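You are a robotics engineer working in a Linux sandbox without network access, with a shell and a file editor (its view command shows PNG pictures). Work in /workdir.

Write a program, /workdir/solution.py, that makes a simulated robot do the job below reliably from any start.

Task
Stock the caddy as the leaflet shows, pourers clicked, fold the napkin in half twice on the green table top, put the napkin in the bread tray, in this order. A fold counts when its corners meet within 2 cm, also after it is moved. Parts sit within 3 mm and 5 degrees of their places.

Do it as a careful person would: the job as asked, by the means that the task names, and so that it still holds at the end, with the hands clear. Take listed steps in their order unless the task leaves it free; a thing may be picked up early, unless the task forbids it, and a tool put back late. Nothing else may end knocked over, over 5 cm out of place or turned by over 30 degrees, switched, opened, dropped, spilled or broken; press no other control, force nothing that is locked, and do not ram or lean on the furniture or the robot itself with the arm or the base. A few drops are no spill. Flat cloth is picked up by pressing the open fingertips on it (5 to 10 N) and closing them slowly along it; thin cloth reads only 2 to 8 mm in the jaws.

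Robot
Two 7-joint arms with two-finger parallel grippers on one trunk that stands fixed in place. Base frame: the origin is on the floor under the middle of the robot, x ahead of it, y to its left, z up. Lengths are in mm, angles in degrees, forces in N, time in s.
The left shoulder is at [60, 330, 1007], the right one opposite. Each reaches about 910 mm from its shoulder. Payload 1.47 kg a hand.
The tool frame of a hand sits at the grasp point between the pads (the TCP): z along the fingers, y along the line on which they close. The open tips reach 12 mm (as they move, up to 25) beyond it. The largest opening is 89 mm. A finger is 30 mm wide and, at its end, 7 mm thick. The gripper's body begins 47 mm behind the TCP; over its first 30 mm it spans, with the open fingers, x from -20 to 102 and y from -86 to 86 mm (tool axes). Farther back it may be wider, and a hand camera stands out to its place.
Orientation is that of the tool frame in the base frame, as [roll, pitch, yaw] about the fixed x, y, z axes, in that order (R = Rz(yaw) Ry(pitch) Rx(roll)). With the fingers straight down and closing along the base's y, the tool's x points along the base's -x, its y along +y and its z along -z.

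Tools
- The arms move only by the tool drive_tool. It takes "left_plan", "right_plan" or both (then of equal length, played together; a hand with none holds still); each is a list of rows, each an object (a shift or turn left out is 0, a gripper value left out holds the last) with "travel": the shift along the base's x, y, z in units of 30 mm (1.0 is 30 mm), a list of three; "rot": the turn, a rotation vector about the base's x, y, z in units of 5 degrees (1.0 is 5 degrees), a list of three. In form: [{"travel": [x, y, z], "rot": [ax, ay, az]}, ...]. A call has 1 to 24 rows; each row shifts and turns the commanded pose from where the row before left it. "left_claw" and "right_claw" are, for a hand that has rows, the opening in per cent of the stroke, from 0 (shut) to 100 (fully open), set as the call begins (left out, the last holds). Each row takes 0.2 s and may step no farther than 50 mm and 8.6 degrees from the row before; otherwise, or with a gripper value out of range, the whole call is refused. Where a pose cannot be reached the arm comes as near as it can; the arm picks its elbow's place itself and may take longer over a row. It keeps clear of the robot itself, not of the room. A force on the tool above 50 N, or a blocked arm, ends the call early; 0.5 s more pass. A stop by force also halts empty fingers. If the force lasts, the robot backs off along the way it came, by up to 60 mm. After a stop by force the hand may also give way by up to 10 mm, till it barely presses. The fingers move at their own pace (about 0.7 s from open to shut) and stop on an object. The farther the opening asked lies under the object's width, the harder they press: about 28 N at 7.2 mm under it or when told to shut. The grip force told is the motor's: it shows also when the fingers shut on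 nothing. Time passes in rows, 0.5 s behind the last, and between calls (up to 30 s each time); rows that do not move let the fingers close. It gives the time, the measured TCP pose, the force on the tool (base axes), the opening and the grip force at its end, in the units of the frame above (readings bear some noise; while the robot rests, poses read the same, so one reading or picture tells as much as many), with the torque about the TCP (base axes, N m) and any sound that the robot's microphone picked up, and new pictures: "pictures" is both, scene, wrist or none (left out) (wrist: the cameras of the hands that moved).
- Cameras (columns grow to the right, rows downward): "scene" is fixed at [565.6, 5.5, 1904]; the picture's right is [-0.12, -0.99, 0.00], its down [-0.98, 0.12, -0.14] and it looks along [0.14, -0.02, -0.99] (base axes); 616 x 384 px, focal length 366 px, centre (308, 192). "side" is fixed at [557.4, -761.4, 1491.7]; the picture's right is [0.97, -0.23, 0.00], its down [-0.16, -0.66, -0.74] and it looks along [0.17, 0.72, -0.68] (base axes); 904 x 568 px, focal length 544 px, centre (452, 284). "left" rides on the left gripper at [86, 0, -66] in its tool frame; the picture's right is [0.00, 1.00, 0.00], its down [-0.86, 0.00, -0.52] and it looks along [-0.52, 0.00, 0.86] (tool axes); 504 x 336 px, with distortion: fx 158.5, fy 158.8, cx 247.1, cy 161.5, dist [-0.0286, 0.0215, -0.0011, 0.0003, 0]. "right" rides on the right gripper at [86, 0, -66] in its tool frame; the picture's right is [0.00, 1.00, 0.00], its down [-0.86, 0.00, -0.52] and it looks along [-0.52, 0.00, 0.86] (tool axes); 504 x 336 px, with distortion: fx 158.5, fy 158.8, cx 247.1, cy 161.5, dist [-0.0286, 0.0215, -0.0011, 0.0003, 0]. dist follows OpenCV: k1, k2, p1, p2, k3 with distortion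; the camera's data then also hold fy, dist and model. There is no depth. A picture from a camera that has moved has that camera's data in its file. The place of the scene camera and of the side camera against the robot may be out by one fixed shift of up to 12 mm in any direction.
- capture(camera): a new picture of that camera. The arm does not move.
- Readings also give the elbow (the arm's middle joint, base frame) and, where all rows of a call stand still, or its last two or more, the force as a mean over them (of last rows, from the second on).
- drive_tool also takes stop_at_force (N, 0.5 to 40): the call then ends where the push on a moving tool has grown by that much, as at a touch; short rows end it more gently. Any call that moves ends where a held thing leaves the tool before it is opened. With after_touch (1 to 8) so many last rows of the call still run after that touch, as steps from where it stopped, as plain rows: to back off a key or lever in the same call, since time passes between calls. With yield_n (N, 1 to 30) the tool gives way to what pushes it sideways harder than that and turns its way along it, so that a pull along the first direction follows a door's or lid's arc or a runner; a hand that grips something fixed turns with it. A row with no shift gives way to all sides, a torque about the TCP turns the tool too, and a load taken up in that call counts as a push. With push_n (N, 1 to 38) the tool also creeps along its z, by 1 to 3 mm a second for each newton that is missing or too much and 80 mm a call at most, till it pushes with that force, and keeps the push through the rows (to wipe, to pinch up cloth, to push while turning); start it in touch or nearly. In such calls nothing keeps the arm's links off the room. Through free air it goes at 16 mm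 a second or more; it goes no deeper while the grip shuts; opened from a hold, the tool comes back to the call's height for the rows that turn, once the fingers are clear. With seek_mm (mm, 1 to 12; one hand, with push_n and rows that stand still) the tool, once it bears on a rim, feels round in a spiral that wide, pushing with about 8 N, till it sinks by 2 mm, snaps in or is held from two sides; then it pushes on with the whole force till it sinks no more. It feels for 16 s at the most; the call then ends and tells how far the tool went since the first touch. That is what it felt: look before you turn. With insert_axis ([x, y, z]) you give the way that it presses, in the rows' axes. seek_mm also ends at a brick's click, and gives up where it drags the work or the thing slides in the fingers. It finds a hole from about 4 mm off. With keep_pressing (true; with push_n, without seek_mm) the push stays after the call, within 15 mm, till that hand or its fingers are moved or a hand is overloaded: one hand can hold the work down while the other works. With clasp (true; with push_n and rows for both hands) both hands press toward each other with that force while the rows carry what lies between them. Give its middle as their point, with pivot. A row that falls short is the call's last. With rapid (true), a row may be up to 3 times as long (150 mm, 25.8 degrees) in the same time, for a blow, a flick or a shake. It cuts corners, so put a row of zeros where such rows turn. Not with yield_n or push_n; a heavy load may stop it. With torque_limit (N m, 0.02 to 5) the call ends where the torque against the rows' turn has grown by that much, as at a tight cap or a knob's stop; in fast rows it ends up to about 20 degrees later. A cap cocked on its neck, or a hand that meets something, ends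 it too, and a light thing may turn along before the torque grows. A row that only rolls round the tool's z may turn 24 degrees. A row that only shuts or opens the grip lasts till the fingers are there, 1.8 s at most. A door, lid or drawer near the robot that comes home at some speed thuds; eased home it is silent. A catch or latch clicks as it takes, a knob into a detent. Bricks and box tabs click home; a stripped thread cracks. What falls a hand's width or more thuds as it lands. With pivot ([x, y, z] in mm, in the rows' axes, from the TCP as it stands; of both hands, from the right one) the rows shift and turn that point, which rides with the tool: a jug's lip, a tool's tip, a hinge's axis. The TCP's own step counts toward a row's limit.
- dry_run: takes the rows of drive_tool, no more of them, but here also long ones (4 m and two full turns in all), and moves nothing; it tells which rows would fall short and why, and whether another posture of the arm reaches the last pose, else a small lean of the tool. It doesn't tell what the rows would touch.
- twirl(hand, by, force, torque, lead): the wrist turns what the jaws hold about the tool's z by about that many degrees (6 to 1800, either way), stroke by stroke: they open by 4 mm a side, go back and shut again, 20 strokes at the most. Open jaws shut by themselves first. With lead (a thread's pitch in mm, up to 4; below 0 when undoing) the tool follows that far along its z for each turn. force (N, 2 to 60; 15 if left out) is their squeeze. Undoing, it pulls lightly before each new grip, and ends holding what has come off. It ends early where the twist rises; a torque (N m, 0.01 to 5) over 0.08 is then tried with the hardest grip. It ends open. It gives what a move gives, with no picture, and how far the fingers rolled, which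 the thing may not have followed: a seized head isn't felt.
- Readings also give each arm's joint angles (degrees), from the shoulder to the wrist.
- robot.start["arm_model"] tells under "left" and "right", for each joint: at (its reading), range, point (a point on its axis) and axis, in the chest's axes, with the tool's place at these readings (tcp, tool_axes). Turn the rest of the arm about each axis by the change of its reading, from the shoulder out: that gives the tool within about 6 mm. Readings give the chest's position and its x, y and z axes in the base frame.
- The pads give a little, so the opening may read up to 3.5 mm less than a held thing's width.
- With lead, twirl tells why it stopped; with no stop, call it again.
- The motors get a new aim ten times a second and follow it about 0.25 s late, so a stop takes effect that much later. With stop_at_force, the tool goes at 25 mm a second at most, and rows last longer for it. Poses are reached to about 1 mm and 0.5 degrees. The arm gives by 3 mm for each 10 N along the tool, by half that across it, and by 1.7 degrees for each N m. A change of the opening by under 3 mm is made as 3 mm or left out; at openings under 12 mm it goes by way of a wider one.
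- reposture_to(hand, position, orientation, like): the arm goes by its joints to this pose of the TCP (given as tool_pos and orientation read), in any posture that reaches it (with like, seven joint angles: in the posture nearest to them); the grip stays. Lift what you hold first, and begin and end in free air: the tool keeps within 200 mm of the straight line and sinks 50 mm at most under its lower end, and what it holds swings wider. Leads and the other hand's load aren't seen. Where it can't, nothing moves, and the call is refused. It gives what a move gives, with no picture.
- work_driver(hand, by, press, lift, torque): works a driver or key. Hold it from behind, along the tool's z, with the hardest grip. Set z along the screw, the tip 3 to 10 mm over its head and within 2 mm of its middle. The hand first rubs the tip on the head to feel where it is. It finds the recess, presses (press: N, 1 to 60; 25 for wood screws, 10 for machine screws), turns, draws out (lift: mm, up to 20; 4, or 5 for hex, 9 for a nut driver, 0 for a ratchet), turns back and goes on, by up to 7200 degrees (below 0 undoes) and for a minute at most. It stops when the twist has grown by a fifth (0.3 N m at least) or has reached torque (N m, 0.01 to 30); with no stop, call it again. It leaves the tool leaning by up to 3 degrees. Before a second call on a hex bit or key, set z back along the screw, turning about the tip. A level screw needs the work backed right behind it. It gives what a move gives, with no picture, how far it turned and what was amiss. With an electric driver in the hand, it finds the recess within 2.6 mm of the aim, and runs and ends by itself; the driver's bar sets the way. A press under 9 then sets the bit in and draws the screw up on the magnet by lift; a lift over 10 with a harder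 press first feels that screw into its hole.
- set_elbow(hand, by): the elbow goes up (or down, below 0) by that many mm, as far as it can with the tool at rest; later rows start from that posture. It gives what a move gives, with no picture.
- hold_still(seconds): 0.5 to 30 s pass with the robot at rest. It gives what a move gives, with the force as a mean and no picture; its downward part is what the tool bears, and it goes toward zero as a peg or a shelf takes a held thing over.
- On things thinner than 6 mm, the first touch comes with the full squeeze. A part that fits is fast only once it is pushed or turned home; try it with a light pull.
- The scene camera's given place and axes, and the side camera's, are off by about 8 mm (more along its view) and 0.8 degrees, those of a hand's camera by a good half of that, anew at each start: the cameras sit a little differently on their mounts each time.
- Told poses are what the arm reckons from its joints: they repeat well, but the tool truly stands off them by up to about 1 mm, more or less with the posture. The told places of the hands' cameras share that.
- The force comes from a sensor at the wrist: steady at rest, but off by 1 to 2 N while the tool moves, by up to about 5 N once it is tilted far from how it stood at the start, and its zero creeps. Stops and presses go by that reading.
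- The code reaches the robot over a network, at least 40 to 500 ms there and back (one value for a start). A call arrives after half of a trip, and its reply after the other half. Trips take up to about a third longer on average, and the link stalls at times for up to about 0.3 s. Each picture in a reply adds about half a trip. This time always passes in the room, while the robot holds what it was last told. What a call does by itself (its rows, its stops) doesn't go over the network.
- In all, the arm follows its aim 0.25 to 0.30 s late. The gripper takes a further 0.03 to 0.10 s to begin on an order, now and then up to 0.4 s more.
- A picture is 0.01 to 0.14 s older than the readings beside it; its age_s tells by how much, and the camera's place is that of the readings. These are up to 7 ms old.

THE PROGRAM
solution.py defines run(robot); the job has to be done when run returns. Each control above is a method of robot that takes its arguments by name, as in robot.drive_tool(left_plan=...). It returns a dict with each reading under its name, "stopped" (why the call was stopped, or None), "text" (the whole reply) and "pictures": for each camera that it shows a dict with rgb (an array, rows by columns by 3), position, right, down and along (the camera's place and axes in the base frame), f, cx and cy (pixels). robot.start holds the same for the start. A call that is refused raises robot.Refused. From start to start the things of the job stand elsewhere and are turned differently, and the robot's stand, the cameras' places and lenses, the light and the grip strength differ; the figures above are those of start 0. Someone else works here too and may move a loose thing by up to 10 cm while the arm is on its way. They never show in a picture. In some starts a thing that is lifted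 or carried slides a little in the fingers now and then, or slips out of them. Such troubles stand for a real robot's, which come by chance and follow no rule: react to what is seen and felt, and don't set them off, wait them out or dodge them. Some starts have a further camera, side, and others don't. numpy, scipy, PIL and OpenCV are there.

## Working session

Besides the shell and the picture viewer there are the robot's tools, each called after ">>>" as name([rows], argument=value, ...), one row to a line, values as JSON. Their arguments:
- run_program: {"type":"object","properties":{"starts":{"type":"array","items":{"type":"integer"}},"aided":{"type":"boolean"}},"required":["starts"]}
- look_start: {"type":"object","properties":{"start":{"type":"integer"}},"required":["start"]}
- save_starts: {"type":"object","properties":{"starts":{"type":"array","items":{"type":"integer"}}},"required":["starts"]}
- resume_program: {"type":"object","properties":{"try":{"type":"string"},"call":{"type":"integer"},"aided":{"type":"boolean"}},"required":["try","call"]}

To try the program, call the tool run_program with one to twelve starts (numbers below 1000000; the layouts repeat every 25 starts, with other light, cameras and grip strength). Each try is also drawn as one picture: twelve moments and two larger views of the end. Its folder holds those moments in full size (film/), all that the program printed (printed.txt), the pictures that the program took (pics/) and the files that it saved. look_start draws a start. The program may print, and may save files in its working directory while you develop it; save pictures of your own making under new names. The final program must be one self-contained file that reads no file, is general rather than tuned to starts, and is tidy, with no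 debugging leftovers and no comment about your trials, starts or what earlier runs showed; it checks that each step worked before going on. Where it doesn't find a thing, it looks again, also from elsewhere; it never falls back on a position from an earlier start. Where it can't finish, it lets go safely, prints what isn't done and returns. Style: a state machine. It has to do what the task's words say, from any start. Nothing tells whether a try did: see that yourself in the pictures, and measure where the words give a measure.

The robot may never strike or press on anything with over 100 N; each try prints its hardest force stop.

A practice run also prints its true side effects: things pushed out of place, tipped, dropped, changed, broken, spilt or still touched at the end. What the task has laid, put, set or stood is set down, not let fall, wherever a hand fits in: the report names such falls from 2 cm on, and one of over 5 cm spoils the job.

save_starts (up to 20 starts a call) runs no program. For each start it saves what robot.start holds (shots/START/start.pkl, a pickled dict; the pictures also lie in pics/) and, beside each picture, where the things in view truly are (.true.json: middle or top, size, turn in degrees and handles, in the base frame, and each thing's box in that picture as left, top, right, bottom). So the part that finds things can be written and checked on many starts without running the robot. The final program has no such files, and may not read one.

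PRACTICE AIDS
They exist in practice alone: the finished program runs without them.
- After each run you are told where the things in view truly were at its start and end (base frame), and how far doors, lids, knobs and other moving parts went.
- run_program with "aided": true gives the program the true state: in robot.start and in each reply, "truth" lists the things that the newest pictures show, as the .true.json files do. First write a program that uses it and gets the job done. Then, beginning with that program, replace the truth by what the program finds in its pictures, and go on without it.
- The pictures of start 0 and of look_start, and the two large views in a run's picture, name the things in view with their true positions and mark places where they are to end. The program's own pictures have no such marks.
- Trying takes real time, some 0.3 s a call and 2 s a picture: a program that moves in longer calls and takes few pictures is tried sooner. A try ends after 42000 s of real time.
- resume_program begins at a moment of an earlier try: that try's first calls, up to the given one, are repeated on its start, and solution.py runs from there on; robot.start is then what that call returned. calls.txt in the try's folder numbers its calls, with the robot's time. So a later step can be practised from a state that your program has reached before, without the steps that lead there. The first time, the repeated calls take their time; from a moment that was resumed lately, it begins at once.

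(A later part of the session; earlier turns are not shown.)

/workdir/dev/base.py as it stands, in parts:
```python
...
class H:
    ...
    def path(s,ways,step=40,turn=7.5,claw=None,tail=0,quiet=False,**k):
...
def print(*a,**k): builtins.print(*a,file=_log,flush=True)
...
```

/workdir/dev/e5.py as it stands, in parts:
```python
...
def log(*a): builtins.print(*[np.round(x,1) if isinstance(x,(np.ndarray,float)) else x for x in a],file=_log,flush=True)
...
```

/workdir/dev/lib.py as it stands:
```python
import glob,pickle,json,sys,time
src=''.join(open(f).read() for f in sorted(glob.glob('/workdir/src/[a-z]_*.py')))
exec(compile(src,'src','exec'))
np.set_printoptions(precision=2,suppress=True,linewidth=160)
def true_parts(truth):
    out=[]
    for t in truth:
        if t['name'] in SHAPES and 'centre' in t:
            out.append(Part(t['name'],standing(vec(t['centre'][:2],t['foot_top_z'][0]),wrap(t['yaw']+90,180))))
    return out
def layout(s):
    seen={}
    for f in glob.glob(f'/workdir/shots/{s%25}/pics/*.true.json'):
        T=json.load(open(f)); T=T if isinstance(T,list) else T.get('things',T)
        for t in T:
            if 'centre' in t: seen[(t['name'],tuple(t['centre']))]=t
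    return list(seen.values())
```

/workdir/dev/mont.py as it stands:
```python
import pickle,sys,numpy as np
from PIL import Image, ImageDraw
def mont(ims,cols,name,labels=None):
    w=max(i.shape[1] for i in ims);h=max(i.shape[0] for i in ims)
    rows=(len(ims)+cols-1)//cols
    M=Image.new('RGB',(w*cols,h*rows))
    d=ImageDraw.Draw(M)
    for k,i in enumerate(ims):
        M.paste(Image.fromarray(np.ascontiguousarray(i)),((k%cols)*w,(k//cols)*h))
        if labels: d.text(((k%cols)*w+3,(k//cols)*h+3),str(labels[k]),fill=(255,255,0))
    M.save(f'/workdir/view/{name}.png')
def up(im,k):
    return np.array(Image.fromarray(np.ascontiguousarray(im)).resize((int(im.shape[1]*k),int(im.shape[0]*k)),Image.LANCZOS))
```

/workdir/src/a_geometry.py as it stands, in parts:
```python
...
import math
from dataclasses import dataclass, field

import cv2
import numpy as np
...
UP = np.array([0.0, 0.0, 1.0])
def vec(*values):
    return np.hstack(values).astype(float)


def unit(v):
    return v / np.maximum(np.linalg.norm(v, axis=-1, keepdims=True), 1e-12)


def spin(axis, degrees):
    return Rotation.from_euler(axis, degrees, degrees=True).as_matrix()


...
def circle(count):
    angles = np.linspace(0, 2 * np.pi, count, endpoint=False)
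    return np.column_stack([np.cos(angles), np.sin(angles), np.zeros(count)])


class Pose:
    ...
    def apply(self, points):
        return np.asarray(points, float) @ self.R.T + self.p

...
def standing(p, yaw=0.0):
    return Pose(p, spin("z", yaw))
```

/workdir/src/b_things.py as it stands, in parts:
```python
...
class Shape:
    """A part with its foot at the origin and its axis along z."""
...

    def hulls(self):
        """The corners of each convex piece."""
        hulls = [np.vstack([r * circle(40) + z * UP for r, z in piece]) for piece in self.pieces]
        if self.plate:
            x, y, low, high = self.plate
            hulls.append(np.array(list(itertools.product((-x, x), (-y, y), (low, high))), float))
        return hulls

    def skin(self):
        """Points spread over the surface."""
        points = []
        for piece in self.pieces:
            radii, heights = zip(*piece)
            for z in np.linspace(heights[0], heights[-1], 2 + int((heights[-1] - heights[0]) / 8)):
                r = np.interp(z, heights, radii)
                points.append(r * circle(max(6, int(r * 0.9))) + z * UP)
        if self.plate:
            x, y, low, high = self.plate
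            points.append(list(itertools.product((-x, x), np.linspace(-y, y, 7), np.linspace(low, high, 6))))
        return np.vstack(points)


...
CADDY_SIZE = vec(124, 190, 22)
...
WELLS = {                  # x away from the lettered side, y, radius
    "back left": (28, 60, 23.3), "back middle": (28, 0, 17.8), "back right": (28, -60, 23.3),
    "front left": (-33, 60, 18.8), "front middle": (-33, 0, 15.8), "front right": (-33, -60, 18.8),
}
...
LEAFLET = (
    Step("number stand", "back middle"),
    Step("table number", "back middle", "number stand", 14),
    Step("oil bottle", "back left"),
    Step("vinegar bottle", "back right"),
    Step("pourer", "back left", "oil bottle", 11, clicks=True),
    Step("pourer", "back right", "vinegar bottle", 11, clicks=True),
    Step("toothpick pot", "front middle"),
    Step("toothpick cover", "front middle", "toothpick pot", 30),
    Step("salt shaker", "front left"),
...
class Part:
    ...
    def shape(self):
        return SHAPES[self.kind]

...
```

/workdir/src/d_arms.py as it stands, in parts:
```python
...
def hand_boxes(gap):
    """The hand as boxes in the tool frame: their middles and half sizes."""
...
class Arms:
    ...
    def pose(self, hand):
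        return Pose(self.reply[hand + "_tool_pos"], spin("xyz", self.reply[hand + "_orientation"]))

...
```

View /workdir/view/a.png

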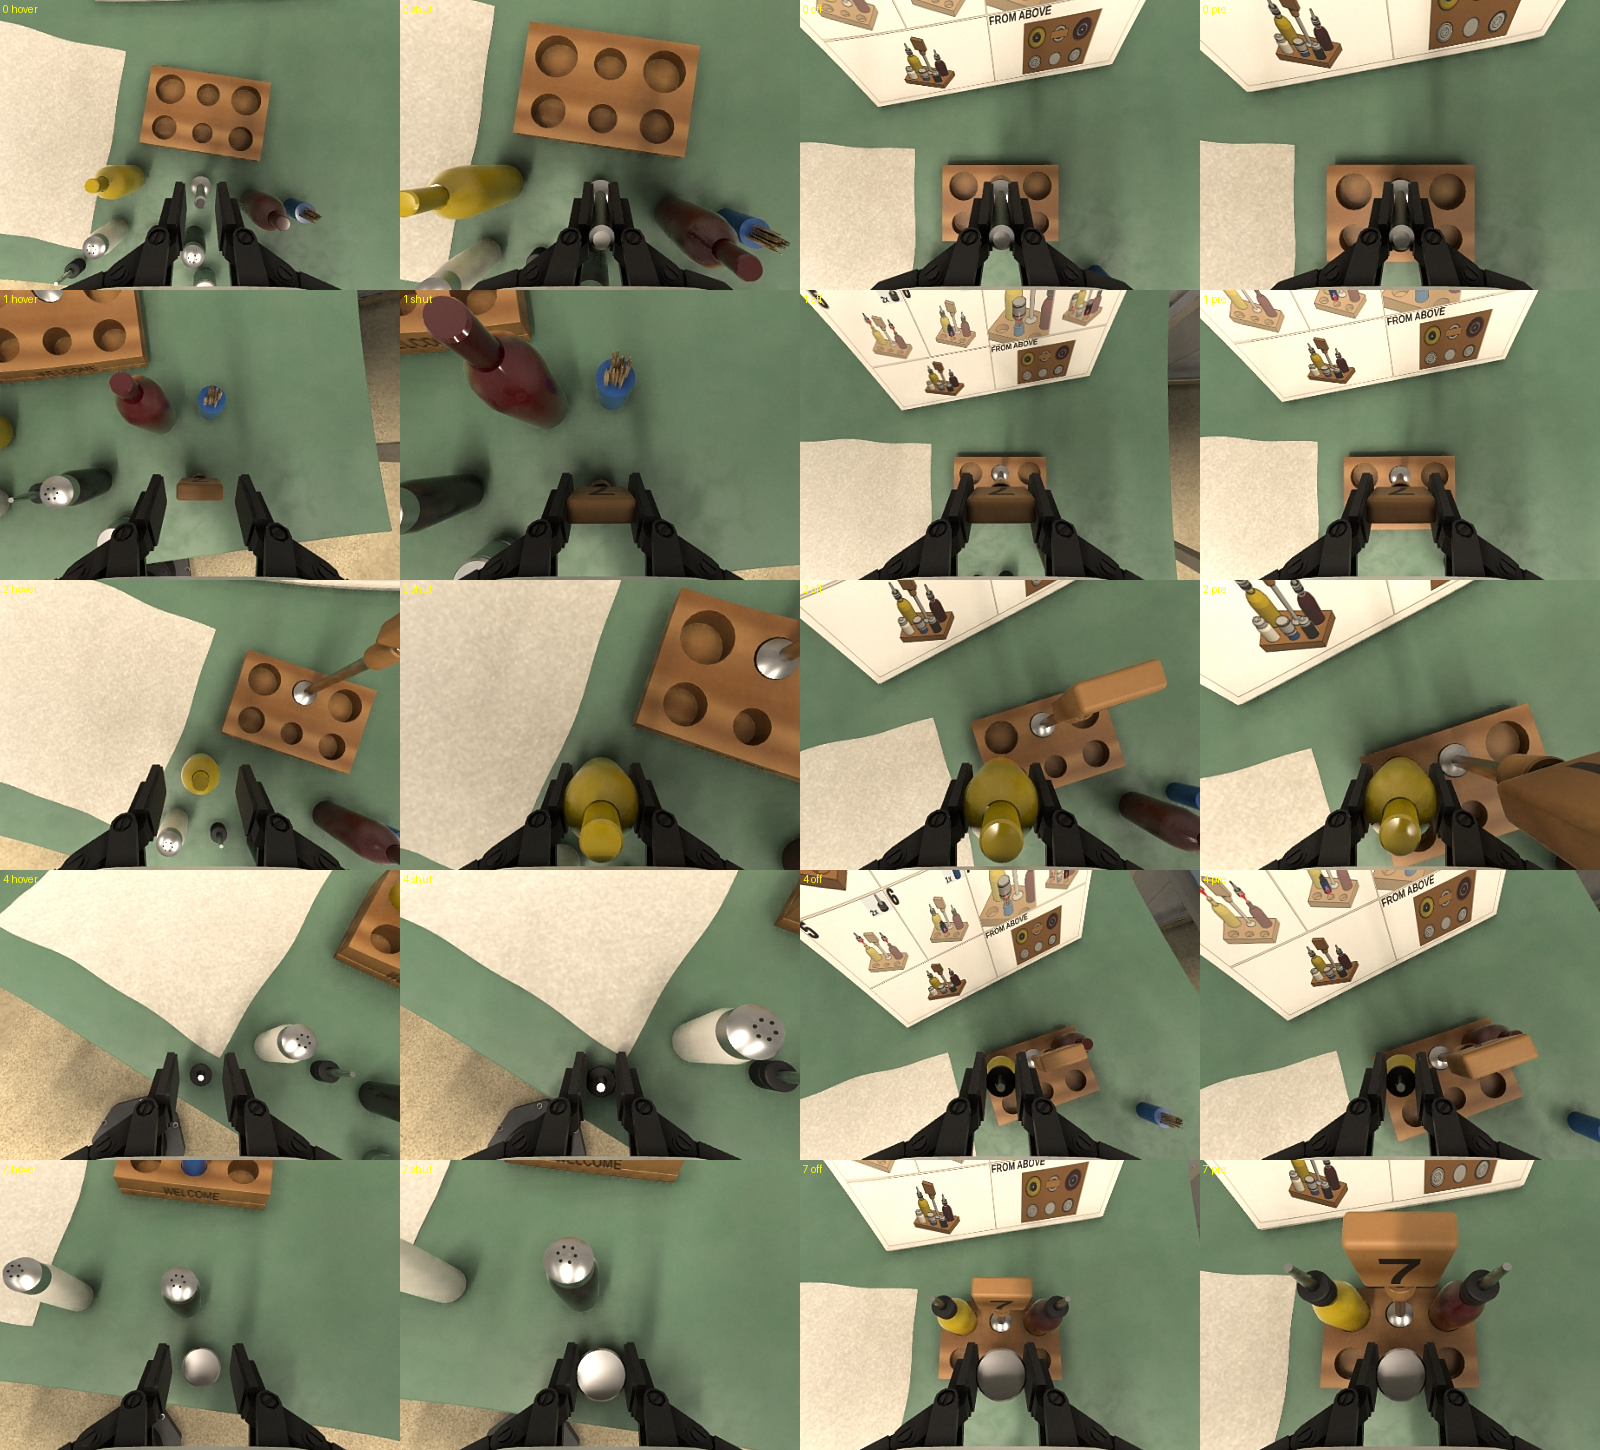

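```bash
cd /workdir
sed -i 's/"number stand", 14)/"number stand", 18)/; s/ 11, clicks=True/ 10, clicks=True/; s/"toothpick pot", 30)/"toothpick pot", 27)/' src/b_things.py
cat > src/c_vision.py <<'E'
# ---------------------------------------------------------------- pictures

def sample(image, pixels):
    pixels = np.asarray(pixels, np.float32)
    return cv2.remap(image, pixels[..., 0], pixels[..., 1], cv2.INTER_LINEAR, borderMode=cv2.BORDER_REPLICATE)


def ramp(value, zero, one):
    return np.clip((value - zero) / (one - zero), 0, 1)


class View:
    """A hand camera's picture. The mount is that camera's shift and turn against its told pose."""

    def __init__(self, picture, mount, tool, gap):
        u, _, vt = np.linalg.svd(np.column_stack([picture["right"], picture["down"], picture["along"]]))
        self.told = Pose(picture["position"], u @ vt)
        self.focal = vec(picture["f"], picture.get("fy", picture["f"]))
        self.centre = vec(picture["cx"], picture["cy"]) - 0.5
        self.dist = np.array(picture.get("dist", np.zeros(5)), float)
        self.tool, self.gap = tool, gap
        self.set_mount(mount)
        rgb = np.asarray(picture["rgb"], np.float32) + 4
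        self.size = vec(rgb.shape[1], rgb.shape[0])
        red, green, blue = cv2.split(rgb)
        table = (green > 1.06 * red) & (green > 1.03 * blue) & (green > 50)
        self.tone = rgb / (np.median(rgb[table], axis=0) if table.any() else rgb.mean())

    def set_mount(self, mount):
        self.pose = self.told @ Pose(mount[:3], Rotation.from_rotvec(mount[3:], degrees=True).as_matrix())

    def flatten(self, points):
        local = self.pose.local(points)
        return local[..., :2] / np.maximum(local[..., 2:], 0.3 * np.linalg.norm(local, axis=-1, keepdims=True))

    def project(self, points):
        x, y = np.moveaxis(self.flatten(points), -1, 0)
        k1, k2, p1, p2, k3 = self.dist
        rr = x * x + y * y
        gain = 1 + rr * (k1 + rr * (k2 + rr * k3))
        return self.centre + self.focal * np.stack([x * gain + 2 * p1 * x * y + p2 * (rr + 2 * x * x),
                                                    y * gain + p1 * (rr + 2 * y * y) + 2 * p2 * x * y], -1)

    def cover(self, hulls, grow=0):
        """The mask of the pixels that those convex bodies take up."""
        mask = np.zeros(self.tone.shape[:2], np.uint8)
        for hull in hulls:
            pixels = np.clip(self.project(hull), -1500, 1500)
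            cv2.fillConvexPoly(mask, cv2.convexHull(np.round(pixels * 8).astype(np.int32)), 1, shift=3)
        return cv2.dilate(mask, np.ones((2 * grow + 1,) * 2, np.uint8)) > 0


E
cat >> dev/lib.py <<'E'
sys.path.insert(0,'/workdir/dev')
from mont import mont,up
def load(run):
    S=pickle.load(open(glob.glob(f'/workdir/runs/{run}')[0]+'/explore.pkl','rb')); return {s[0]:s for s in S}
def view_of(s,mount=np.zeros(6)):
    tag,h,r,l=s[:4]
    return View(r['pictures'][h],mount,Pose(l[h+'_tool_pos'],spin('xyz',l[h+'_orientation'])),l[h+'_finger_gap'])
RUNS=['010_start0','010_start1','010_start2','010_start5','010_start8','010_start14','009_start9','009_start3']
E
cat > /tmp/col.py <<'E'
import sys; sys.path.insert(0,'dev')
from lib import *
ims=[]
for run in RUNS:
    D=load(run); v=view_of(D['ov2'] if run[:3]=='010' else D['ov1'])
    t=cv2.GaussianBlur(v.tone,(0,0),.5); L=np.log(t)
    c=v.project([650,-250,760]).astype(int); sl=np.s_[max(0,c[1]-105):max(0,c[1]-105)+160,c[0]-110:c[0]+110]
    ims.append(up(np.clip(t[sl]*[85,115,92],0,255).astype(np.uint8),2))
    print(run,np.median(D['ov0'][2]['pictures']['right']['rgb'][40:70,200:300].reshape(-1,3),0))
    P=true_parts(D['ov0'][2]['truth'])
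    if run in RUNS[:8]:
        o=[]
        for p,z in [(p,z) for k,z in (('oil bottle',50),('vinegar bottle',50),('toothpick pot',20),('table number',45),('salt shaker',25),('pepper shaker',25),('pourer',4),('toothpick cover',33)) for p in [[q for q in P if q.kind==k][0]]]:
            l=np.log(sample(t,v.project(p.pose.apply(z*UP))[None,None])[0,0]); o.append('%5.2f %5.2f %5.2f'%(l[0]-l[1],l[2]-l[1],l[1]))
        for q in ([810,-255,762],[730,50,741]):
            l=np.log(sample(t,v.project(q)[None,None])[0,0]); o.append('%5.2f %5.2f %5.2f'%(l[0]-l[1],l[2]-l[1],l[1]))
        print(' | '.join(o))
mont(ims,4,'a',RUNS)
E
python3 /tmp/col.py
```

```text
010_start0 [ 90. 110.  85.]
 0.36 -1.08  0.15 |  0.86  0.18 -1.25 | -0.10  0.58 -0.60 |  0.51 -0.33 -0.20 |  0.23  0.09  0.28 |  0.22  0.19  0.49 |  0.18  0.15 -0.97 |  0.23  0.16  0.20 |  0.58 -0.29 -0.22 |  0.24  0.11  0.52
010_start1 [ 98. 118.  88.]
 0.37 -0.97  0.24 |  0.69  0.17 -1.07 |  0.27  0.17 -0.20 |  0.51 -0.22 -0.09 |  0.17  0.18  0.28 |  0.21  0.20  0.43 |  0.13  0.07 -0.84 |  0.25  0.16  0.07 |  0.57 -0.30 -0.14 |  0.26  0.11  0.48
010_start2 [107. 120.  90.]
 0.35 -1.12  0.13 |  0.85  0.20 -1.37 | -0.17  0.57 -0.53 |  0.50 -0.25 -0.39 |  0.21  0.12  0.31 |  0.21  0.15 -0.03 |  0.20  0.14 -0.86 |  0.22  0.16  0.08 |  0.56 -0.27 -0.27 |  0.24  0.13  0.40
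010_start5 [ 85. 104.  84.]
 0.36 -0.90  0.20 |  0.62  0.18 -0.73 |  0.16  0.35 -0.54 |  0.49 -0.16  0.05 |  0.21  0.09  0.10 |  0.22  0.18  0.60 |  0.22  0.16 -0.82 |  0.23  0.15 -0.04 |  0.56 -0.27 -0.15 |  0.25  0.12  0.49
010_start8 [ 85. 102.  81.]
 0.37 -1.07  0.19 |  0.77  0.14 -1.14 | -0.42  0.63 -0.76 |  0.51 -0.23 -0.19 |  0.22  0.11  0.36 |  0.21  0.18  0.53 |  0.20  0.14 -0.89 |  0.24  0.15  0.12 |  0.60 -0.31 -0.26 |  0.25  0.11  0.51
010_start14 [83.  95.5 76. ]
 0.37 -0.95  0.27 |  0.67  0.16 -0.91 | -0.19  0.64 -0.69 |  0.49 -0.18 -0.07 |  0.20  0.20  0.79 |  0.19  0.21  0.81 |  0.12  0.07 -0.87 |  0.25  0.14 -0.03 |  0.58 -0.29 -0.17 |  0.26  0.12  0.59
009_start9 [ 83.5 107.   90. ]
 0.37 -1.10  0.24 |  0.55  0.20 -0.67 |  0.29  0.12 -0.76 |  0.48 -0.12  0.17 |  0.24  0.17  0.05 |  0.19  0.15  0.14 |  0.22  0.16 -0.65 |  0.25  0.16  0.76 |  0.56 -0.26 -0.21 |  0.26  0.12  0.50
009_start3 [ 93. 111.  88.]
 0.37 -1.23  0.18 |  0.67  0.16 -0.97 | -0.19  0.65 -0.64 |  0.48 -0.21 -0.32 |  0.23  0.17  0.16 |  0.23  0.16 -0.08 |  0.19  0.12 -0.87 |  0.24  0.17  0.48 |  0.57 -0.25 -0.25 |  0.25  0.12  0.50
```

View /workdir/view/a.png

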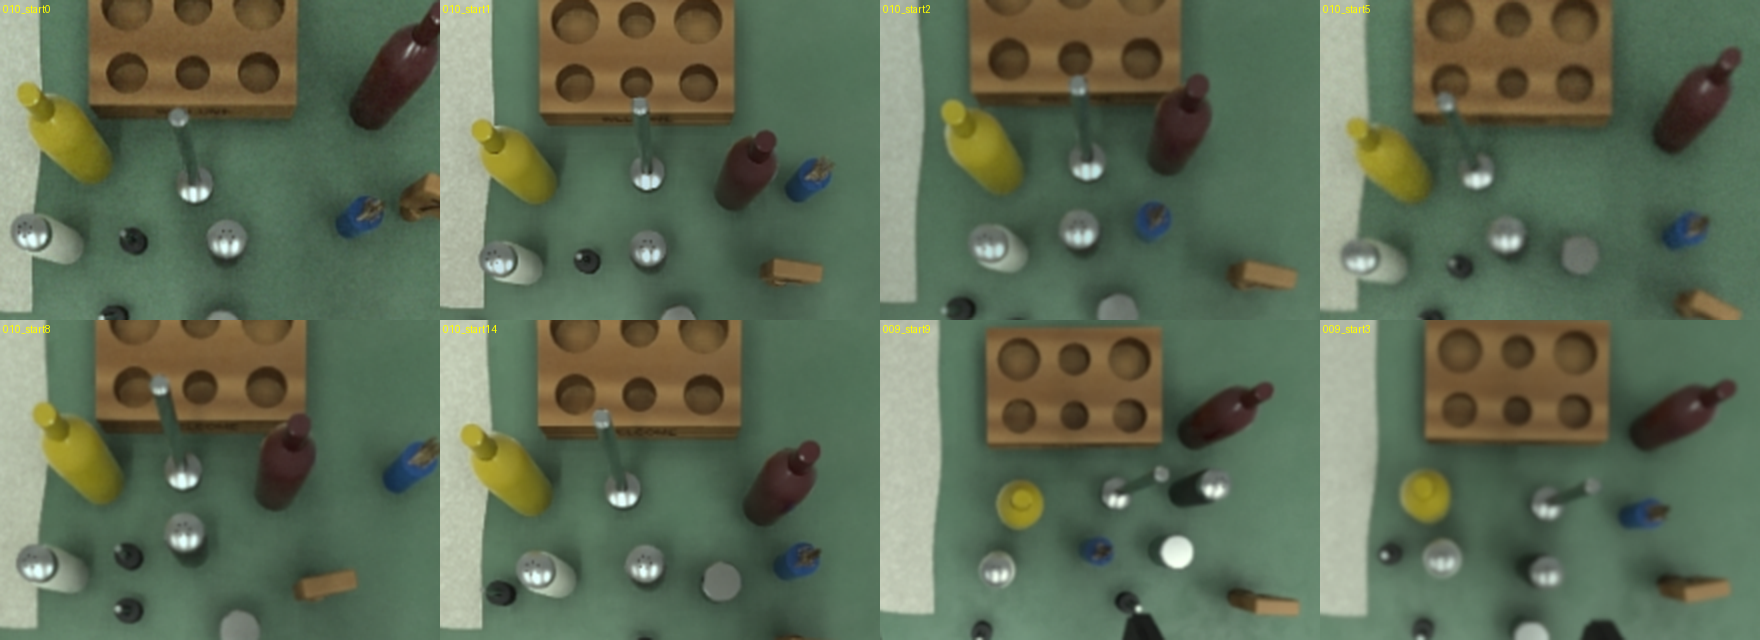

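```bash
cd /workdir; cat > src/c_vision.py <<'E'
# ---------------------------------------------------------------- pictures

# log(R/G), log(B/G) and log(G) against the table's green, and the spread of each
COLOURS = {
    "green": ((0.0, 0.0, -0.1), (0.07, 0.07, 0.30)),
    "yellow": ((0.37, -1.0, 0.15), (0.10, 0.30, 0.35)),
    "red": ((0.72, 0.17, -1.0), (0.20, 0.10, 0.40)),
    "blue": ((-0.25, 0.62, -0.6), (0.20, 0.17, 0.35)),
    "wood": ((0.54, -0.25, -0.3), (0.11, 0.11, 0.40)),
    "white": ((0.22, 0.13, 0.30), (0.07, 0.07, 0.35)),
    "black": ((0.17, 0.12, -1.1), (0.10, 0.10, 0.35)),
}


def sample(image, pixels):
    pixels = np.asarray(pixels, np.float32)
    return cv2.remap(image, pixels[..., 0], pixels[..., 1], cv2.INTER_LINEAR, borderMode=cv2.BORDER_REPLICATE)


def disc(radius):
    size = 2 * int(round(radius)) + 1
    return cv2.getStructuringElement(cv2.MORPH_ELLIPSE, (size, size))


def box_corners(middle, half):
    return middle + half * np.array(list(itertools.product((-1, 1), repeat=3)))


class View:
    """A hand camera's picture. The mount is that camera's shift and turn against its told pose."""

    def __init__(self, picture, mount, tool, gap):
        u, _, vt = np.linalg.svd(np.column_stack([picture["right"], picture["down"], picture["along"]]))
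        self.told = Pose(picture["position"], u @ vt)
        self.focal = vec(picture["f"], picture.get("fy", picture["f"]))
        self.centre = vec(picture["cx"], picture["cy"]) - 0.5
        self.dist = np.array(picture.get("dist", np.zeros(5)), float)
        self.tool, self.gap = tool, gap
        self.set_mount(mount)
        rgb = np.asarray(picture["rgb"], np.float32) + 4
        self.size = vec(rgb.shape[1], rgb.shape[0])
        red, green, blue = cv2.split(rgb)
        table = (green > 1.05 * red) & (green > 1.03 * blue) & (green > 50)
        self.tone = rgb / np.median(rgb[table] if table.any() else rgb.reshape(-1, 3), axis=0)

    def set_mount(self, mount):
        self.pose = self.told @ Pose(mount[:3], Rotation.from_rotvec(mount[3:], degrees=True).as_matrix())

    @cached_property
    def colours(self):
        """For each colour, how surely each pixel has it."""
        red, green, blue = cv2.split(np.log(cv2.GaussianBlur(self.tone, (0, 0), 0.6)))
        shade = np.dstack([red - green, blue - green, green])
        odds = [(1 + (((shade - np.float32(mean)) / np.float32(spread)) ** 2).sum(2) / 4) ** -4
                for mean, spread in COLOURS.values()]
        return dict(zip(COLOURS, odds / sum(odds)))

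    def colour(self, names):
        return sum(self.colours[name] for name in names.split())

    @cached_property
    def contrast(self):
        """Brightness and two colour differences, in which edges are sought."""
        red, green, blue = cv2.split(self.tone)
        return np.dstack([green, 2 * (red - green), 2 * (blue - green)])

    def project(self, points):
        local = self.pose.local(points)
        depth = np.maximum(local[..., 2], 0.3 * np.linalg.norm(local, axis=-1))
        x, y = local[..., 0] / depth, local[..., 1] / depth
        k1, k2, p1, p2, k3 = self.dist
        rr = x * x + y * y
        gain = 1 + rr * (k1 + rr * (k2 + rr * k3))
        return self.centre + self.focal * np.stack([x * gain + 2 * p1 * x * y + p2 * (rr + 2 * x * x),
                                                    y * gain + p1 * (rr + 2 * y * y) + 2 * p2 * x * y], -1)

    def inside(self, pixels, margin=3):
        return ((pixels > margin) & (pixels < self.size - 1 - margin)).all(-1)

    def cover(self, hulls, grow=0):
        """The pixels that those convex bodies take up."""
        mask = np.zeros(self.tone.shape[:2], np.uint8)
        for hull in hulls:
            cv2.fillConvexPoly(mask, cv2.convexHull(np.round(self.project(hull) * 8).astype(np.int32)), 1, shift=3)
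        return cv2.dilate(mask, disc(grow)) > 0

    def hand(self):
        """The pixels that the camera's own hand takes up."""
        return self.cover([self.tool.apply(box_corners(middle, half))
                           for middle, half in zip(*hand_boxes(self.gap)) if abs(middle[0]) < 1 and middle[2] > -100], 3)

    def hidden(self, parts):
        return self.hand() | self.cover([hull for part in parts for hull in part.hulls()], 2)

    def rim(self, hulls):
        """Points on the outline of a group of convex bodies, and the outward direction in the picture at each."""
        rings = []
        for hull in hulls:
            pixels = self.project(hull).astype(np.float32)
            order = cv2.convexHull(pixels, returnPoints=False).ravel()
            rings.append((hull[np.r_[order, order[0]]], pixels[np.r_[order, order[0]]]))
        points, normals = [], []
        for ring, pixels in rings:
            length = np.r_[0, np.cumsum(np.linalg.norm(np.diff(pixels, axis=0), axis=1))]
            stops = np.linspace(0, length[-1], int(np.clip(length[-1] / 1.5, 16, 120)), endpoint=False)
            spots = np.column_stack([np.interp(stops, length, column) for column in ring.T])
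            here = self.project(spots)
            outward = unit(np.roll(here, -1, 0) - np.roll(here, 1, 0))[:, ::-1] * (1, -1)
            free = [all(cv2.pointPolygonTest(other, tuple(pixel), False) < 0 for _, other in rings if other is not pixels)
                    for pixel in here + 1.5 * outward]
            points.append(spots[free])
            normals.append(outward[free])
        return np.vstack(points), np.vstack(normals)

    def edges(self, pixels, normals, reach):
        """The clearest edge across each pixel, within reach: where it lies and how strong it is."""
        steps = np.arange(-reach - 1, reach + 1.01, 0.25)
        lines = pixels[:, None] + steps[:, None] * normals[:, None]
        sideways = (normals[:, ::-1] * (1, -1))[:, None]
        profile = sum(sample(self.contrast, lines + k * sideways) for k in (-0.8, 0, 0.8)) / 3
        slope = np.linalg.norm(profile[:, 6:] - profile[:, :-6], axis=2)
        steps = steps[3:-3]
        peaks = (slope[:, 1:-1] >= slope[:, :-2]) & (slope[:, 1:-1] > slope[:, 2:])
        merit = peaks * np.sqrt(slope[:, 1:-1]) * np.exp(-0.5 * (steps[1:-1] / reach) ** 2)
        best, rows = merit.argmax(1) + 1, np.arange(len(pixels))
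        before, peak, after = (slope[rows, best + k] for k in (-1, 0, 1))
        fine = np.clip((before - after) / np.minimum(before - 2 * peak + after, -1e-9), -1, 1) / 8
        return pixels + (steps[best] + fine)[:, None] * normals, peak * peaks.any(1)


def fit_edges(views, masks, trace, place, start, spread, reaches):
    """Draws a model's edges onto those of the pictures.

    trace(view, pose) gives the edges that a view sees, as points and directions across them; place(x) gives
    the model's pose. The unknowns x keep near their start by their spread. Returns x, the number of edge
    points that agree and the number that could be seen.
    """
    x = np.array(start, float)
    for reach in reaches:
        pose, matches, seen = place(x), [], 0
        for view, mask in zip(views, masks):
            points, normals = trace(view, pose)
            pixels = view.project(points)
            clear = view.inside(pixels) & (sample(mask.view(np.uint8), pixels[None])[0] == 0)
            if clear.any():
                found, strength = view.edges(pixels[clear], normals[clear], reach)
                weight = np.clip(strength / 0.15 - 0.3, 0, 1)
                matches.append((view, pose.local(points[clear]), found, normals[clear] * weight[:, None], weight > 0.2))
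                seen += clear.sum()
        if not matches:
            return x, 0, 0

        def misfit(y):
            moved = place(y)
            return np.concatenate([((view.project(moved.apply(points)) - found) * across).sum(1)
                                   for view, points, found, across, _ in matches] + [0.3 * (y - start) / spread])

        result = least_squares(misfit, x, loss="cauchy", f_scale=max(0.3, reach / 5), max_nfev=12, xtol=1e-5)
        x = result.x
    agree = np.concatenate([match[4] for match in matches]) & (np.abs(result.fun[:-len(x)]) < 0.8)
    return x, int(agree.sum()), int(seen)


class Chart:
    """A grid over a level stretch, onto which pictures are laid."""

    def __init__(self, low, high, cell):
        self.cell = cell
        self.grid = np.stack(np.meshgrid(*(np.arange(a, b, cell) for a, b in zip(low, high))), -1)

    def lay(self, view, image, z):
        pixels = view.project(np.dstack([self.grid, np.full(self.grid.shape[:2], z)]))
        return sample(np.float32(image), pixels) * view.inside(pixels)

    def place(self, cells):
        return self.grid[0, 0] + self.cell * np.asarray(cells, float)


# ---------------------------------------------------------------- finding the caddy

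def caddy_edges(view, caddy):
    """The rims of the wells, and those edges of the top that stand out against the table."""
    ring = circle(36)
    points = [vec(x, y, 0) + r * ring for x, y, r in WELLS.values()]
    outward = [ring] * len(WELLS)
    eye, half = caddy.local(view.pose.p), CADDY_SIZE * (0.5, 0.5, 0)
    for side in (vec(1, 0, 0), vec(-1, 0, 0), vec(0, 1, 0), vec(0, -1, 0)):
        drop = 0 if side @ (eye - side * half) < 0 else CADDY_SIZE[2]
        points.append((side + np.outer(np.linspace(-0.9, 0.9, 24), np.cross(UP, side))) * (half + 0.3) - drop * UP)
        outward.append(np.tile(side, (24, 1)))
    points, outward = caddy.apply(np.vstack(points)), np.vstack(outward) @ caddy.R.T
    tangents = view.project(points + np.cross(UP, outward)) - view.project(points)
    return points, unit(tangents)[:, ::-1] * (1, -1)


def fit_caddy(views, caddy, parts=(), reaches=(4, 2.5, 1.5)):
    """The caddy's pose near the given one, the edge points that agree and those that could be seen."""
    def place(x):
        return standing(caddy.p + vec(x[:2], 0), caddy.yaw + x[2])
    x, agree, seen = fit_edges(views, [view.hidden(parts) for view in views], caddy_edges, place,
                               np.zeros(3), vec(3, 3, 2), reaches)
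    return place(x), agree, seen


def wooden_blocks(view, z, chart):
    """The middle, the short and the long side and the short side's heading of each wide wooden patch."""
    wood = np.uint8(chart.lay(view, view.colour("wood"), z) > 0.5)
    wood = cv2.morphologyEx(cv2.morphologyEx(wood, cv2.MORPH_CLOSE, disc(12 / chart.cell)),
                            cv2.MORPH_OPEN, disc(25 / chart.cell))
    for contour in cv2.findContours(wood, cv2.RETR_EXTERNAL, cv2.CHAIN_APPROX_NONE)[0]:
        middle, (a, b), angle = cv2.minAreaRect(contour)
        yield chart.place(middle), min(a, b) * chart.cell, max(a, b) * chart.cell, angle + 90 * (a > b)


def find_caddy(view, z, parts=(), z_known=True):
    """The caddy's pose from one picture, or None. Where z is only a guess, the caddy's size corrects it."""
    best, most = None, 80
    for middle, short, long, heading in wooden_blocks(view, z, Chart((380, -700), (1100, 500), 2.0)):
        scale = CADDY_SIZE[1] / long
        if abs(math.log(scale)) < 0.3 and 0.55 < short / long < 0.85:
            top = view.pose.p + (1 if z_known else scale) * (vec(middle, z) - view.pose.p)
            for yaw in (heading, heading + 180):
                caddy, agree, _ = fit_caddy([view], standing(top, yaw), parts, (5, 3, 2, 1.5))
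                if agree > most:
                    best, most = caddy, agree
    return best


def calibrate(views, caddy, mount, spread):
    """Fits the camera's mount and the caddy's x, y, z and yaw (free by their spread) to several pictures."""
    def place(x):
        for view in views:
            view.set_mount(x[:6])
        return standing(caddy.p + x[6:9], caddy.yaw + x[9])
    x, agree, seen = fit_edges(views, [view.hand() for view in views], caddy_edges, place, vec(mount, np.zeros(4)),
                               vec(5, 5, 8, 0.6, 0.6, 0.6, spread), (6, 5, 4, 2.5, 1.5, 1.5))
    return x[:6], place(x), agree / max(seen, 1)


# ---------------------------------------------------------------- finding the parts

# In the order in which they are sought: slices of each part as z, radius and the colours that may cover it.
MARKS = {
    "oil bottle": ((6, 21, "yellow"), (55, 21, "yellow"), (95, 7, "yellow")),
    "vinegar bottle": ((6, 21, "red"), (55, 21, "red"), (95, 7, "red")),
    "toothpick pot": ((4, 14, "blue"), (20, 14, "blue"), (33, 14, "blue wood")),
    "table number": ((5, 9, "wood"), (25, 7, "wood"), (54, 7, "wood")),
    "salt shaker": ((5, 17, "white"), (35, 17, "white"), (62, 13, "white")),
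    "pepper shaker": ((5, 17, "black white"), (35, 17, "black white"), (62, 13, "white")),
    "number stand": ((17, 14, "white"), (119, 5, "white")),
    "toothpick cover": ((33, 16, "white"),),
    "pourer": ((3, 11, "black"), (13, 11, "black white")),
}
# Upright chrome mirrors the table, so only the tops of these parts show an outline.
SHINY_TOPS = {
    "number stand": Shape((((17, 14), (9, 20)), ((5.6, 119), (5.6, 120))), 0, 0),
    "toothpick cover": Shape((((17.7, 32), (17.7, 33)),), 0, 0),
    "toothpick pot": Shape((((15, 0), (15, 36)),), 0, 0),
}


def fit_part(views, part, others, spread=(3, 3, 0.01), reaches=(4, 2.5, 1.5, 1.5)):
    """The part's pose near its present one, and the share of its outline that the pictures bear out."""
    hulls = SHINY_TOPS.get(part.kind, part.shape).hulls()

    def place(x):
        return Pose(part.pose.p + x[:3], spin("z", x[3]) @ part.pose.R)

    def trace(view, pose):
        return view.rim([pose.apply(hull) for hull in hulls])

    def nearer(view):
        distance = np.linalg.norm((part.pose.p - view.pose.p)[:2])
        return [other for other in others if other.top[2] > part.pose.p[2]
                and np.linalg.norm((other.pose.p - view.pose.p)[:2]) < distance + 10]
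    x, agree, seen = fit_edges(views, [view.hidden(nearer(view)) for view in views], trace, place,
                               np.zeros(4), vec(spread, 10 if part.shape.plate else 0.01), reaches)
    return place(x), agree / max(seen, 20)


def likeness(view, part, others):
    """The share of the part's place in the picture that has its colours, and the pixels that count."""
    shown = SHINY_TOPS.get(part.kind, part.shape).hulls()
    mask = view.cover([part.pose.apply(hull) for hull in shown]) & ~view.hidden(others)
    names = " ".join({name for _, _, names in MARKS[part.kind] for name in names.split()})
    return view.colour(names)[mask].sum() / max(mask.sum(), 1), int(mask.sum())


def open_ground(view, table, known):
    """The pixels in which a loose part may be sought: not the hand, not a known part, nothing large."""
    scale = view.focal[0] / (view.pose.p[2] - table)
    large = cv2.morphologyEx(np.uint8(view.colour("green") < 0.5), cv2.MORPH_OPEN, disc(42 * scale))
    return ~view.hidden(known) & (cv2.dilate(large, disc(2)) == 0)


def survey(views, table, wanted, known):
    """Finds upright parts of the wanted kinds on the table. A kind that isn't seen is left out."""
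    chart = Chart((440, -660), (1000, 300), 3.0)
    grounds = [open_ground(view, table, known) for view in views]
    found = []
    for kind in sorted(wanted, key=list(MARKS).index):
        score = 0
        for z, radius, names in MARKS[kind]:
            votes = sum(chart.lay(view, (2 * view.colour(names) - 1) * ground, table + z)
                        for view, ground in zip(views, grounds))
            kernel = np.float32(disc(radius / chart.cell))
            score = score + cv2.filter2D(votes, -1, kernel / kernel.sum()) / len(views) / len(MARKS[kind])
        _, best, _, cell = cv2.minMaxLoc(score)
        part = Part(kind, standing(vec(chart.place(cell), table)))
        others = list(known) + found
        if part.shape.plate:
            turned = [Part(kind, standing(part.pose.p, yaw)) for yaw in range(-90, 90, 10)]
            part = max(turned, key=lambda p: sum(likeness(view, p, others)[0] for view in views))
        part.pose, share = fit_part(views, part, others)
        part.score=(best,share,cv2.minMaxLoc(score*(np.linalg.norm(chart.grid-part.pose.p[:2],axis=2)>40))[1])
        if True or best > 0.15 and share > 0.4:
            found.append(part)
            grounds = [ground & ~view.cover(part.hulls(), 2) for view, ground in zip(views, grounds)]
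    return found


E
python3 - <<'E'
s=open('/workdir/src/a_geometry.py').read()
s=s.replace("from dataclasses import dataclass, field\n","from dataclasses import dataclass\nfrom functools import cached_property\n")
open('/workdir/src/a_geometry.py','w').write(s)
s=open('/workdir/src/b_things.py').read()
s=s.replace('''    def skin(self):
        return self.pose.apply(self.shape.skin())
''','''    def hulls(self):
        return [self.pose.apply(hull) for hull in self.shape.hulls()]

    def skin(self):
        return self.pose.apply(self.shape.skin())
''')
open('/workdir/src/b_things.py','w').write(s)
E
cat > /tmp/t1.py <<'E'
import sys; sys.path.insert(0,'dev')
from lib import *
CAL={}
for run in RUNS:
    D=load(run); t0=time.time(); v=view_of(D['ov0'])
    c=find_caddy(v,700,z_known=False); print(run,'coarse',c.p,round(c.yaw,1),end=' ')
    V=[view_of(D[t]) for t in ('ov0','cal0','cal1','cal2','cal3')]
    m,c,q=calibrate(V,c,np.zeros(6),(20,20,20,5)); print(m,c.p,round(c.yaw,2),round(q,2),round(time.time()-t0,1))
    m,c,q=calibrate(V,standing(vec(c.p[:2],762.3),c.yaw),m,(20,20,.01,5)); print('    ',m,c.p,round(c.yaw,2),round(q,2))
    ml=None
    if 'lcal0' in D:
        ml,c2,q=calibrate([view_of(D[t]) for t in ('lcal0','lcal1','lcal2')],c,np.zeros(6),(.1,.1,.01,.02)); print('    left',ml,c2.p,round(q,2))
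    CAL[run]=(m,c,ml)
    T=true_parts(D['ov0'][2]['truth']); t0=time.time()
    F=survey([view_of(D[t],m) for t in ('ov0','ov1','ov2','ov3') if t in D],740.3,[s.kind for s in LEAFLET],[])
    o=[]
    for f in F:
        t=min([t for t in T if t.kind==f.kind],key=lambda t:np.linalg.norm(t.pose.p-f.pose.p)); e=f.pose.p-t.pose.p
        o.append('%s %.1f,%.1f%s (%.2f %.2f %.2f)'%(f.kind.split()[-1 if f.kind[0] in 'tn' else 0],e[0],e[1],' y%.1f'%(f.pose.yaw-t.pose.yaw) if f.shape.plate else '',*f.score))
    print('    ',*o,round(time.time()-t0,1))
pickle.dump({k:(m,(c.p,c.yaw),ml) for k,(m,c,ml) in CAL.items()},open('dev/cal.pkl','wb'))
E
python3 /tmp/t1.py
```

```text
010_start0 coarse [ 807.28 -224.03  771.79] -0.1 [ 3.89 -3.43  9.95 -0.13 -0.25 -0.29] [ 809.5  -225.6   761.95] 0.08 0.99 0.4
     [ 3.92 -3.47  9.62 -0.14 -0.26 -0.29] [ 809.48 -225.6   762.3 ] 0.08 0.99
    left [-1.09  0.14 -1.95 -0.25  0.24  0.32] [ 810.71 -224.82  762.3 ] 0.94
     oil -0.9,-0.0 (0.58 0.77 0.00) vinegar -0.4,-0.8 (0.71 0.68 0.00) pot 0.2,-1.2 (0.57 0.84 0.01) number -0.1,-0.8 y-0.0 (0.90 0.88 0.04) salt -0.6,-0.5 (0.52 0.94 0.36) pepper -1.1,-0.1 (0.73 0.67 0.38) stand -0.6,-1.1 (0.42 0.83 0.32) cover -0.5,-0.3 (0.48 0.89 0.12) pourer -1.1,-0.2 (0.63 0.93 0.62) pourer -0.3,-0.4 (0.62 0.94 0.11) 1.5
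010_start1 coarse [ 806.73 -225.23  761.4 ] 0.2 [-1.43 -0.27 -6.23  0.32  0.06 -0.07] [ 811.21 -223.75  762.08] 0.13 0.98 0.3
     [-1.41 -0.29 -6.43  0.32  0.06 -0.07] [ 811.2  -223.75  762.3 ] 0.12 0.99
    left [ 1.8   2.31  7.9  -0.14  0.24  0.25] [ 809.39 -225.12  762.3 ] 0.94
     oil 1.1,2.0 (0.63 0.79 0.00) vinegar 1.8,0.9 (0.67 0.74 0.00) pot 2.1,0.4 (0.41 0.92 0.01) number 1.3,1.8 y0.8 (0.84 0.88 0.04) salt 1.0,0.9 (0.52 0.88 0.37) pepper 1.2,1.5 (0.75 0.73 0.40) stand 1.5,1.4 (0.45 0.77 0.32) cover 1.7,1.9 (0.46 0.97 0.12) pourer 0.5,0.6 (0.62 0.94 0.47) pourer 0.5,0.8 (0.47 0.95 0.09) 1.6
010_start2 coarse [ 815.68 -226.26  778.28] 0.1 [-0.37  1.02  8.62 -0.82  0.05 -0.13] [ 811.32 -225.55  761.98] 0.09 0.98 0.3
     [-0.37  0.99  8.33 -0.82  0.05 -0.13] [ 811.29 -225.55  762.3 ] 0.1 0.98
    left [ 0.89  2.79  6.33  0.37 -0.28 -0.39] [ 809.42 -224.83  762.3 ] 0.93
     oil 2.0,-0.4 (0.85 0.71 0.00) vinegar 2.8,-0.0 (0.66 0.56 0.00) pot 1.9,-0.4 (0.49 0.78 0.01) number 0.7,-1.6 y2.5 (0.84 0.73 0.04) salt 0.8,-0.4 (0.79 0.79 0.36) pepper 0.5,-0.1 (0.79 0.65 0.39) stand 1.4,-0.6 (0.46 0.81 0.34) cover 1.6,-0.9 (0.46 0.95 0.11) pourer 1.2,-1.1 (0.61 0.93 0.60) pourer 1.1,-1.1 (0.60 0.94 0.11) 1.5
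010_start5 coarse [ 805.17 -220.9   761.45] -0.2 [ 0.41 -0.49 -3.57  0.21  0.35 -0.  ] [ 808.54 -223.56  761.27] -0.09 0.98 0.3
     [ 0.19 -0.55 -4.44  0.2   0.38 -0.04] [ 808.45 -223.49  762.3 ] -0.05 0.98
    left [-6.38 -0.69  3.87  0.35 -0.06  0.  ] [ 810.   -225.14  762.3 ] 0.95
     oil -0.8,1.1 (0.60 0.62 0.00) vinegar -1.1,1.8 (0.63 0.53 0.00) pot -1.4,-0.4 (0.61 0.63 0.01) number -2.0,0.9 y0.2 (0.65 0.79 0.04) salt 5.8,-187.5 (0.63 0.44 0.45) pepper -1.3,1.3 (0.73 0.65 0.50) stand -94.4,86.8 (0.44 0.51 0.43) cover 79.2,96.1 (0.25 0.32 0.13) pourer -1.3,2.2 (0.50 0.83 0.40) pourer -1.7,1.9 (0.40 0.90 0.11) 1.6
010_start8 coarse [ 810.12 -229.94  775.13] -0.1 [-1.32 -1.93 13.47 -0.05 -0.43 -0.19] [ 811.48 -225.28  761.78] 0.01 0.98 0.3
     [-1.37 -1.98 13.   -0.06 -0.43 -0.2 ] [ 811.46 -225.26  762.3 ] 0.02 0.98
    left [-0.95  3.1   2.42  0.19 -0.02 -0.25] [ 809.89 -225.21  762.3 ] 0.92
     oil 2.1,0.1 (0.70 0.77 0.00) vinegar 2.9,-0.3 (0.64 0.65 0.00) pot 2.2,-1.1 (0.60 0.84 0.01) number 1.2,-0.8 y-0.3 (0.87 0.78 0.12) salt 1.8,-0.5 (0.51 0.90 0.32) pepper 1.3,-1.0 (0.75 0.73 0.37) stand 1.9,-0.0 (0.39 0.73 0.27) cover 0.8,0.3 (0.49 0.91 0.14) pourer 2.0,0.2 (0.61 0.95 0.53) pourer 1.2,0.2 (0.53 0.98 0.11) 1.5
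010_start14 coarse [ 809.11 -228.2   764.89] -0.0 [-3.83  0.1   1.62 -0.16  0.23  0.01] [ 808.62 -225.9   761.1 ] -0.01 0.98 0.4
     [-3.88  0.03  0.53 -0.16  0.23 -0.  ] [ 808.57 -225.87  762.3 ] 0.01 0.98
    left [  2.18  -3.98 -10.59  -0.21  -0.11   0.69] [ 808.56 -225.23  762.3 ] 0.93
     oil -1.4,-0.3 (0.54 0.74 0.00) vinegar -1.4,-1.4 (0.69 0.61 0.00) pot -1.7,-2.2 (0.53 0.83 0.01) number -1.5,-1.1 y0.6 (0.79 0.89 0.05) salt -1.3,-1.2 (0.82 0.91 0.53) pepper -1.7,-1.2 (0.75 0.74 0.61) stand -1.3,-1.2 (0.49 0.83 0.19) cover -1.5,-0.1 (0.95 0.88 0.29) pourer -1.6,-1.2 (0.36 1.00 0.27) pourer -1.7,-0.9 (0.27 0.99 0.10) 1.6
009_start9 coarse [ 805.46 -221.72  761.5 ] 0.5 [ 2.61 -2.11 -5.56  0.13  0.18  0.3 ] [ 811.09 -225.5   760.69] 0.13 0.98 0.4
     [ 2.71 -2.19 -7.05  0.12  0.16  0.31] [ 811.03 -225.53  762.29] 0.1 0.98
     oil 1.3,-0.2 (0.86 0.84 0.00) vinegar 0.9,0.7 (0.66 0.67 0.00) pot 1.2,-0.9 (0.42 0.82 0.01) number 0.2,-1.6 y-0.6 (0.55 0.82 0.05) salt 0.6,-0.4 (0.80 0.83 0.69) pepper 0.7,-1.2 (0.77 0.63 0.72) stand 1.3,-0.8 (0.61 0.74 0.09) cover 1.4,-1.3 (0.98 1.00 0.12) pourer 0.5,-0.9 (0.51 0.91 0.44) pourer 0.2,-0.3 (0.44 0.97 0.14) 1.2
009_start3 coarse [ 808.1  -220.44  775.12] -0.8 [ 2.6   1.53 10.39  0.25  0.75 -0.61] [ 808.84 -226.09  761.  ] -0.01 0.99 0.4
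     [ 2.3   1.57  9.24  0.26  0.8  -0.66] [ 808.74 -226.01  762.3 ] 0.06 0.99
     oil -0.6,-1.0 (0.77 0.60 0.00) vinegar -2.3,0.5 (0.64 0.49 0.00) pot -1.1,-2.3 (0.47 0.62 0.02) number -1.7,-3.2 y0.1 (0.82 0.73 0.05) salt -1.9,-0.8 (0.82 0.85 0.47) pepper -2.5,-1.3 (0.75 0.55 0.52) stand -0.6,-0.8 (0.64 0.83 0.33) cover -1.5,-1.1 (0.65 1.00 0.15) pourer -1.0,-0.8 (0.48 0.86 0.31) pourer -1.5,-1.1 (0.31 0.91 0.15) 1.2
```

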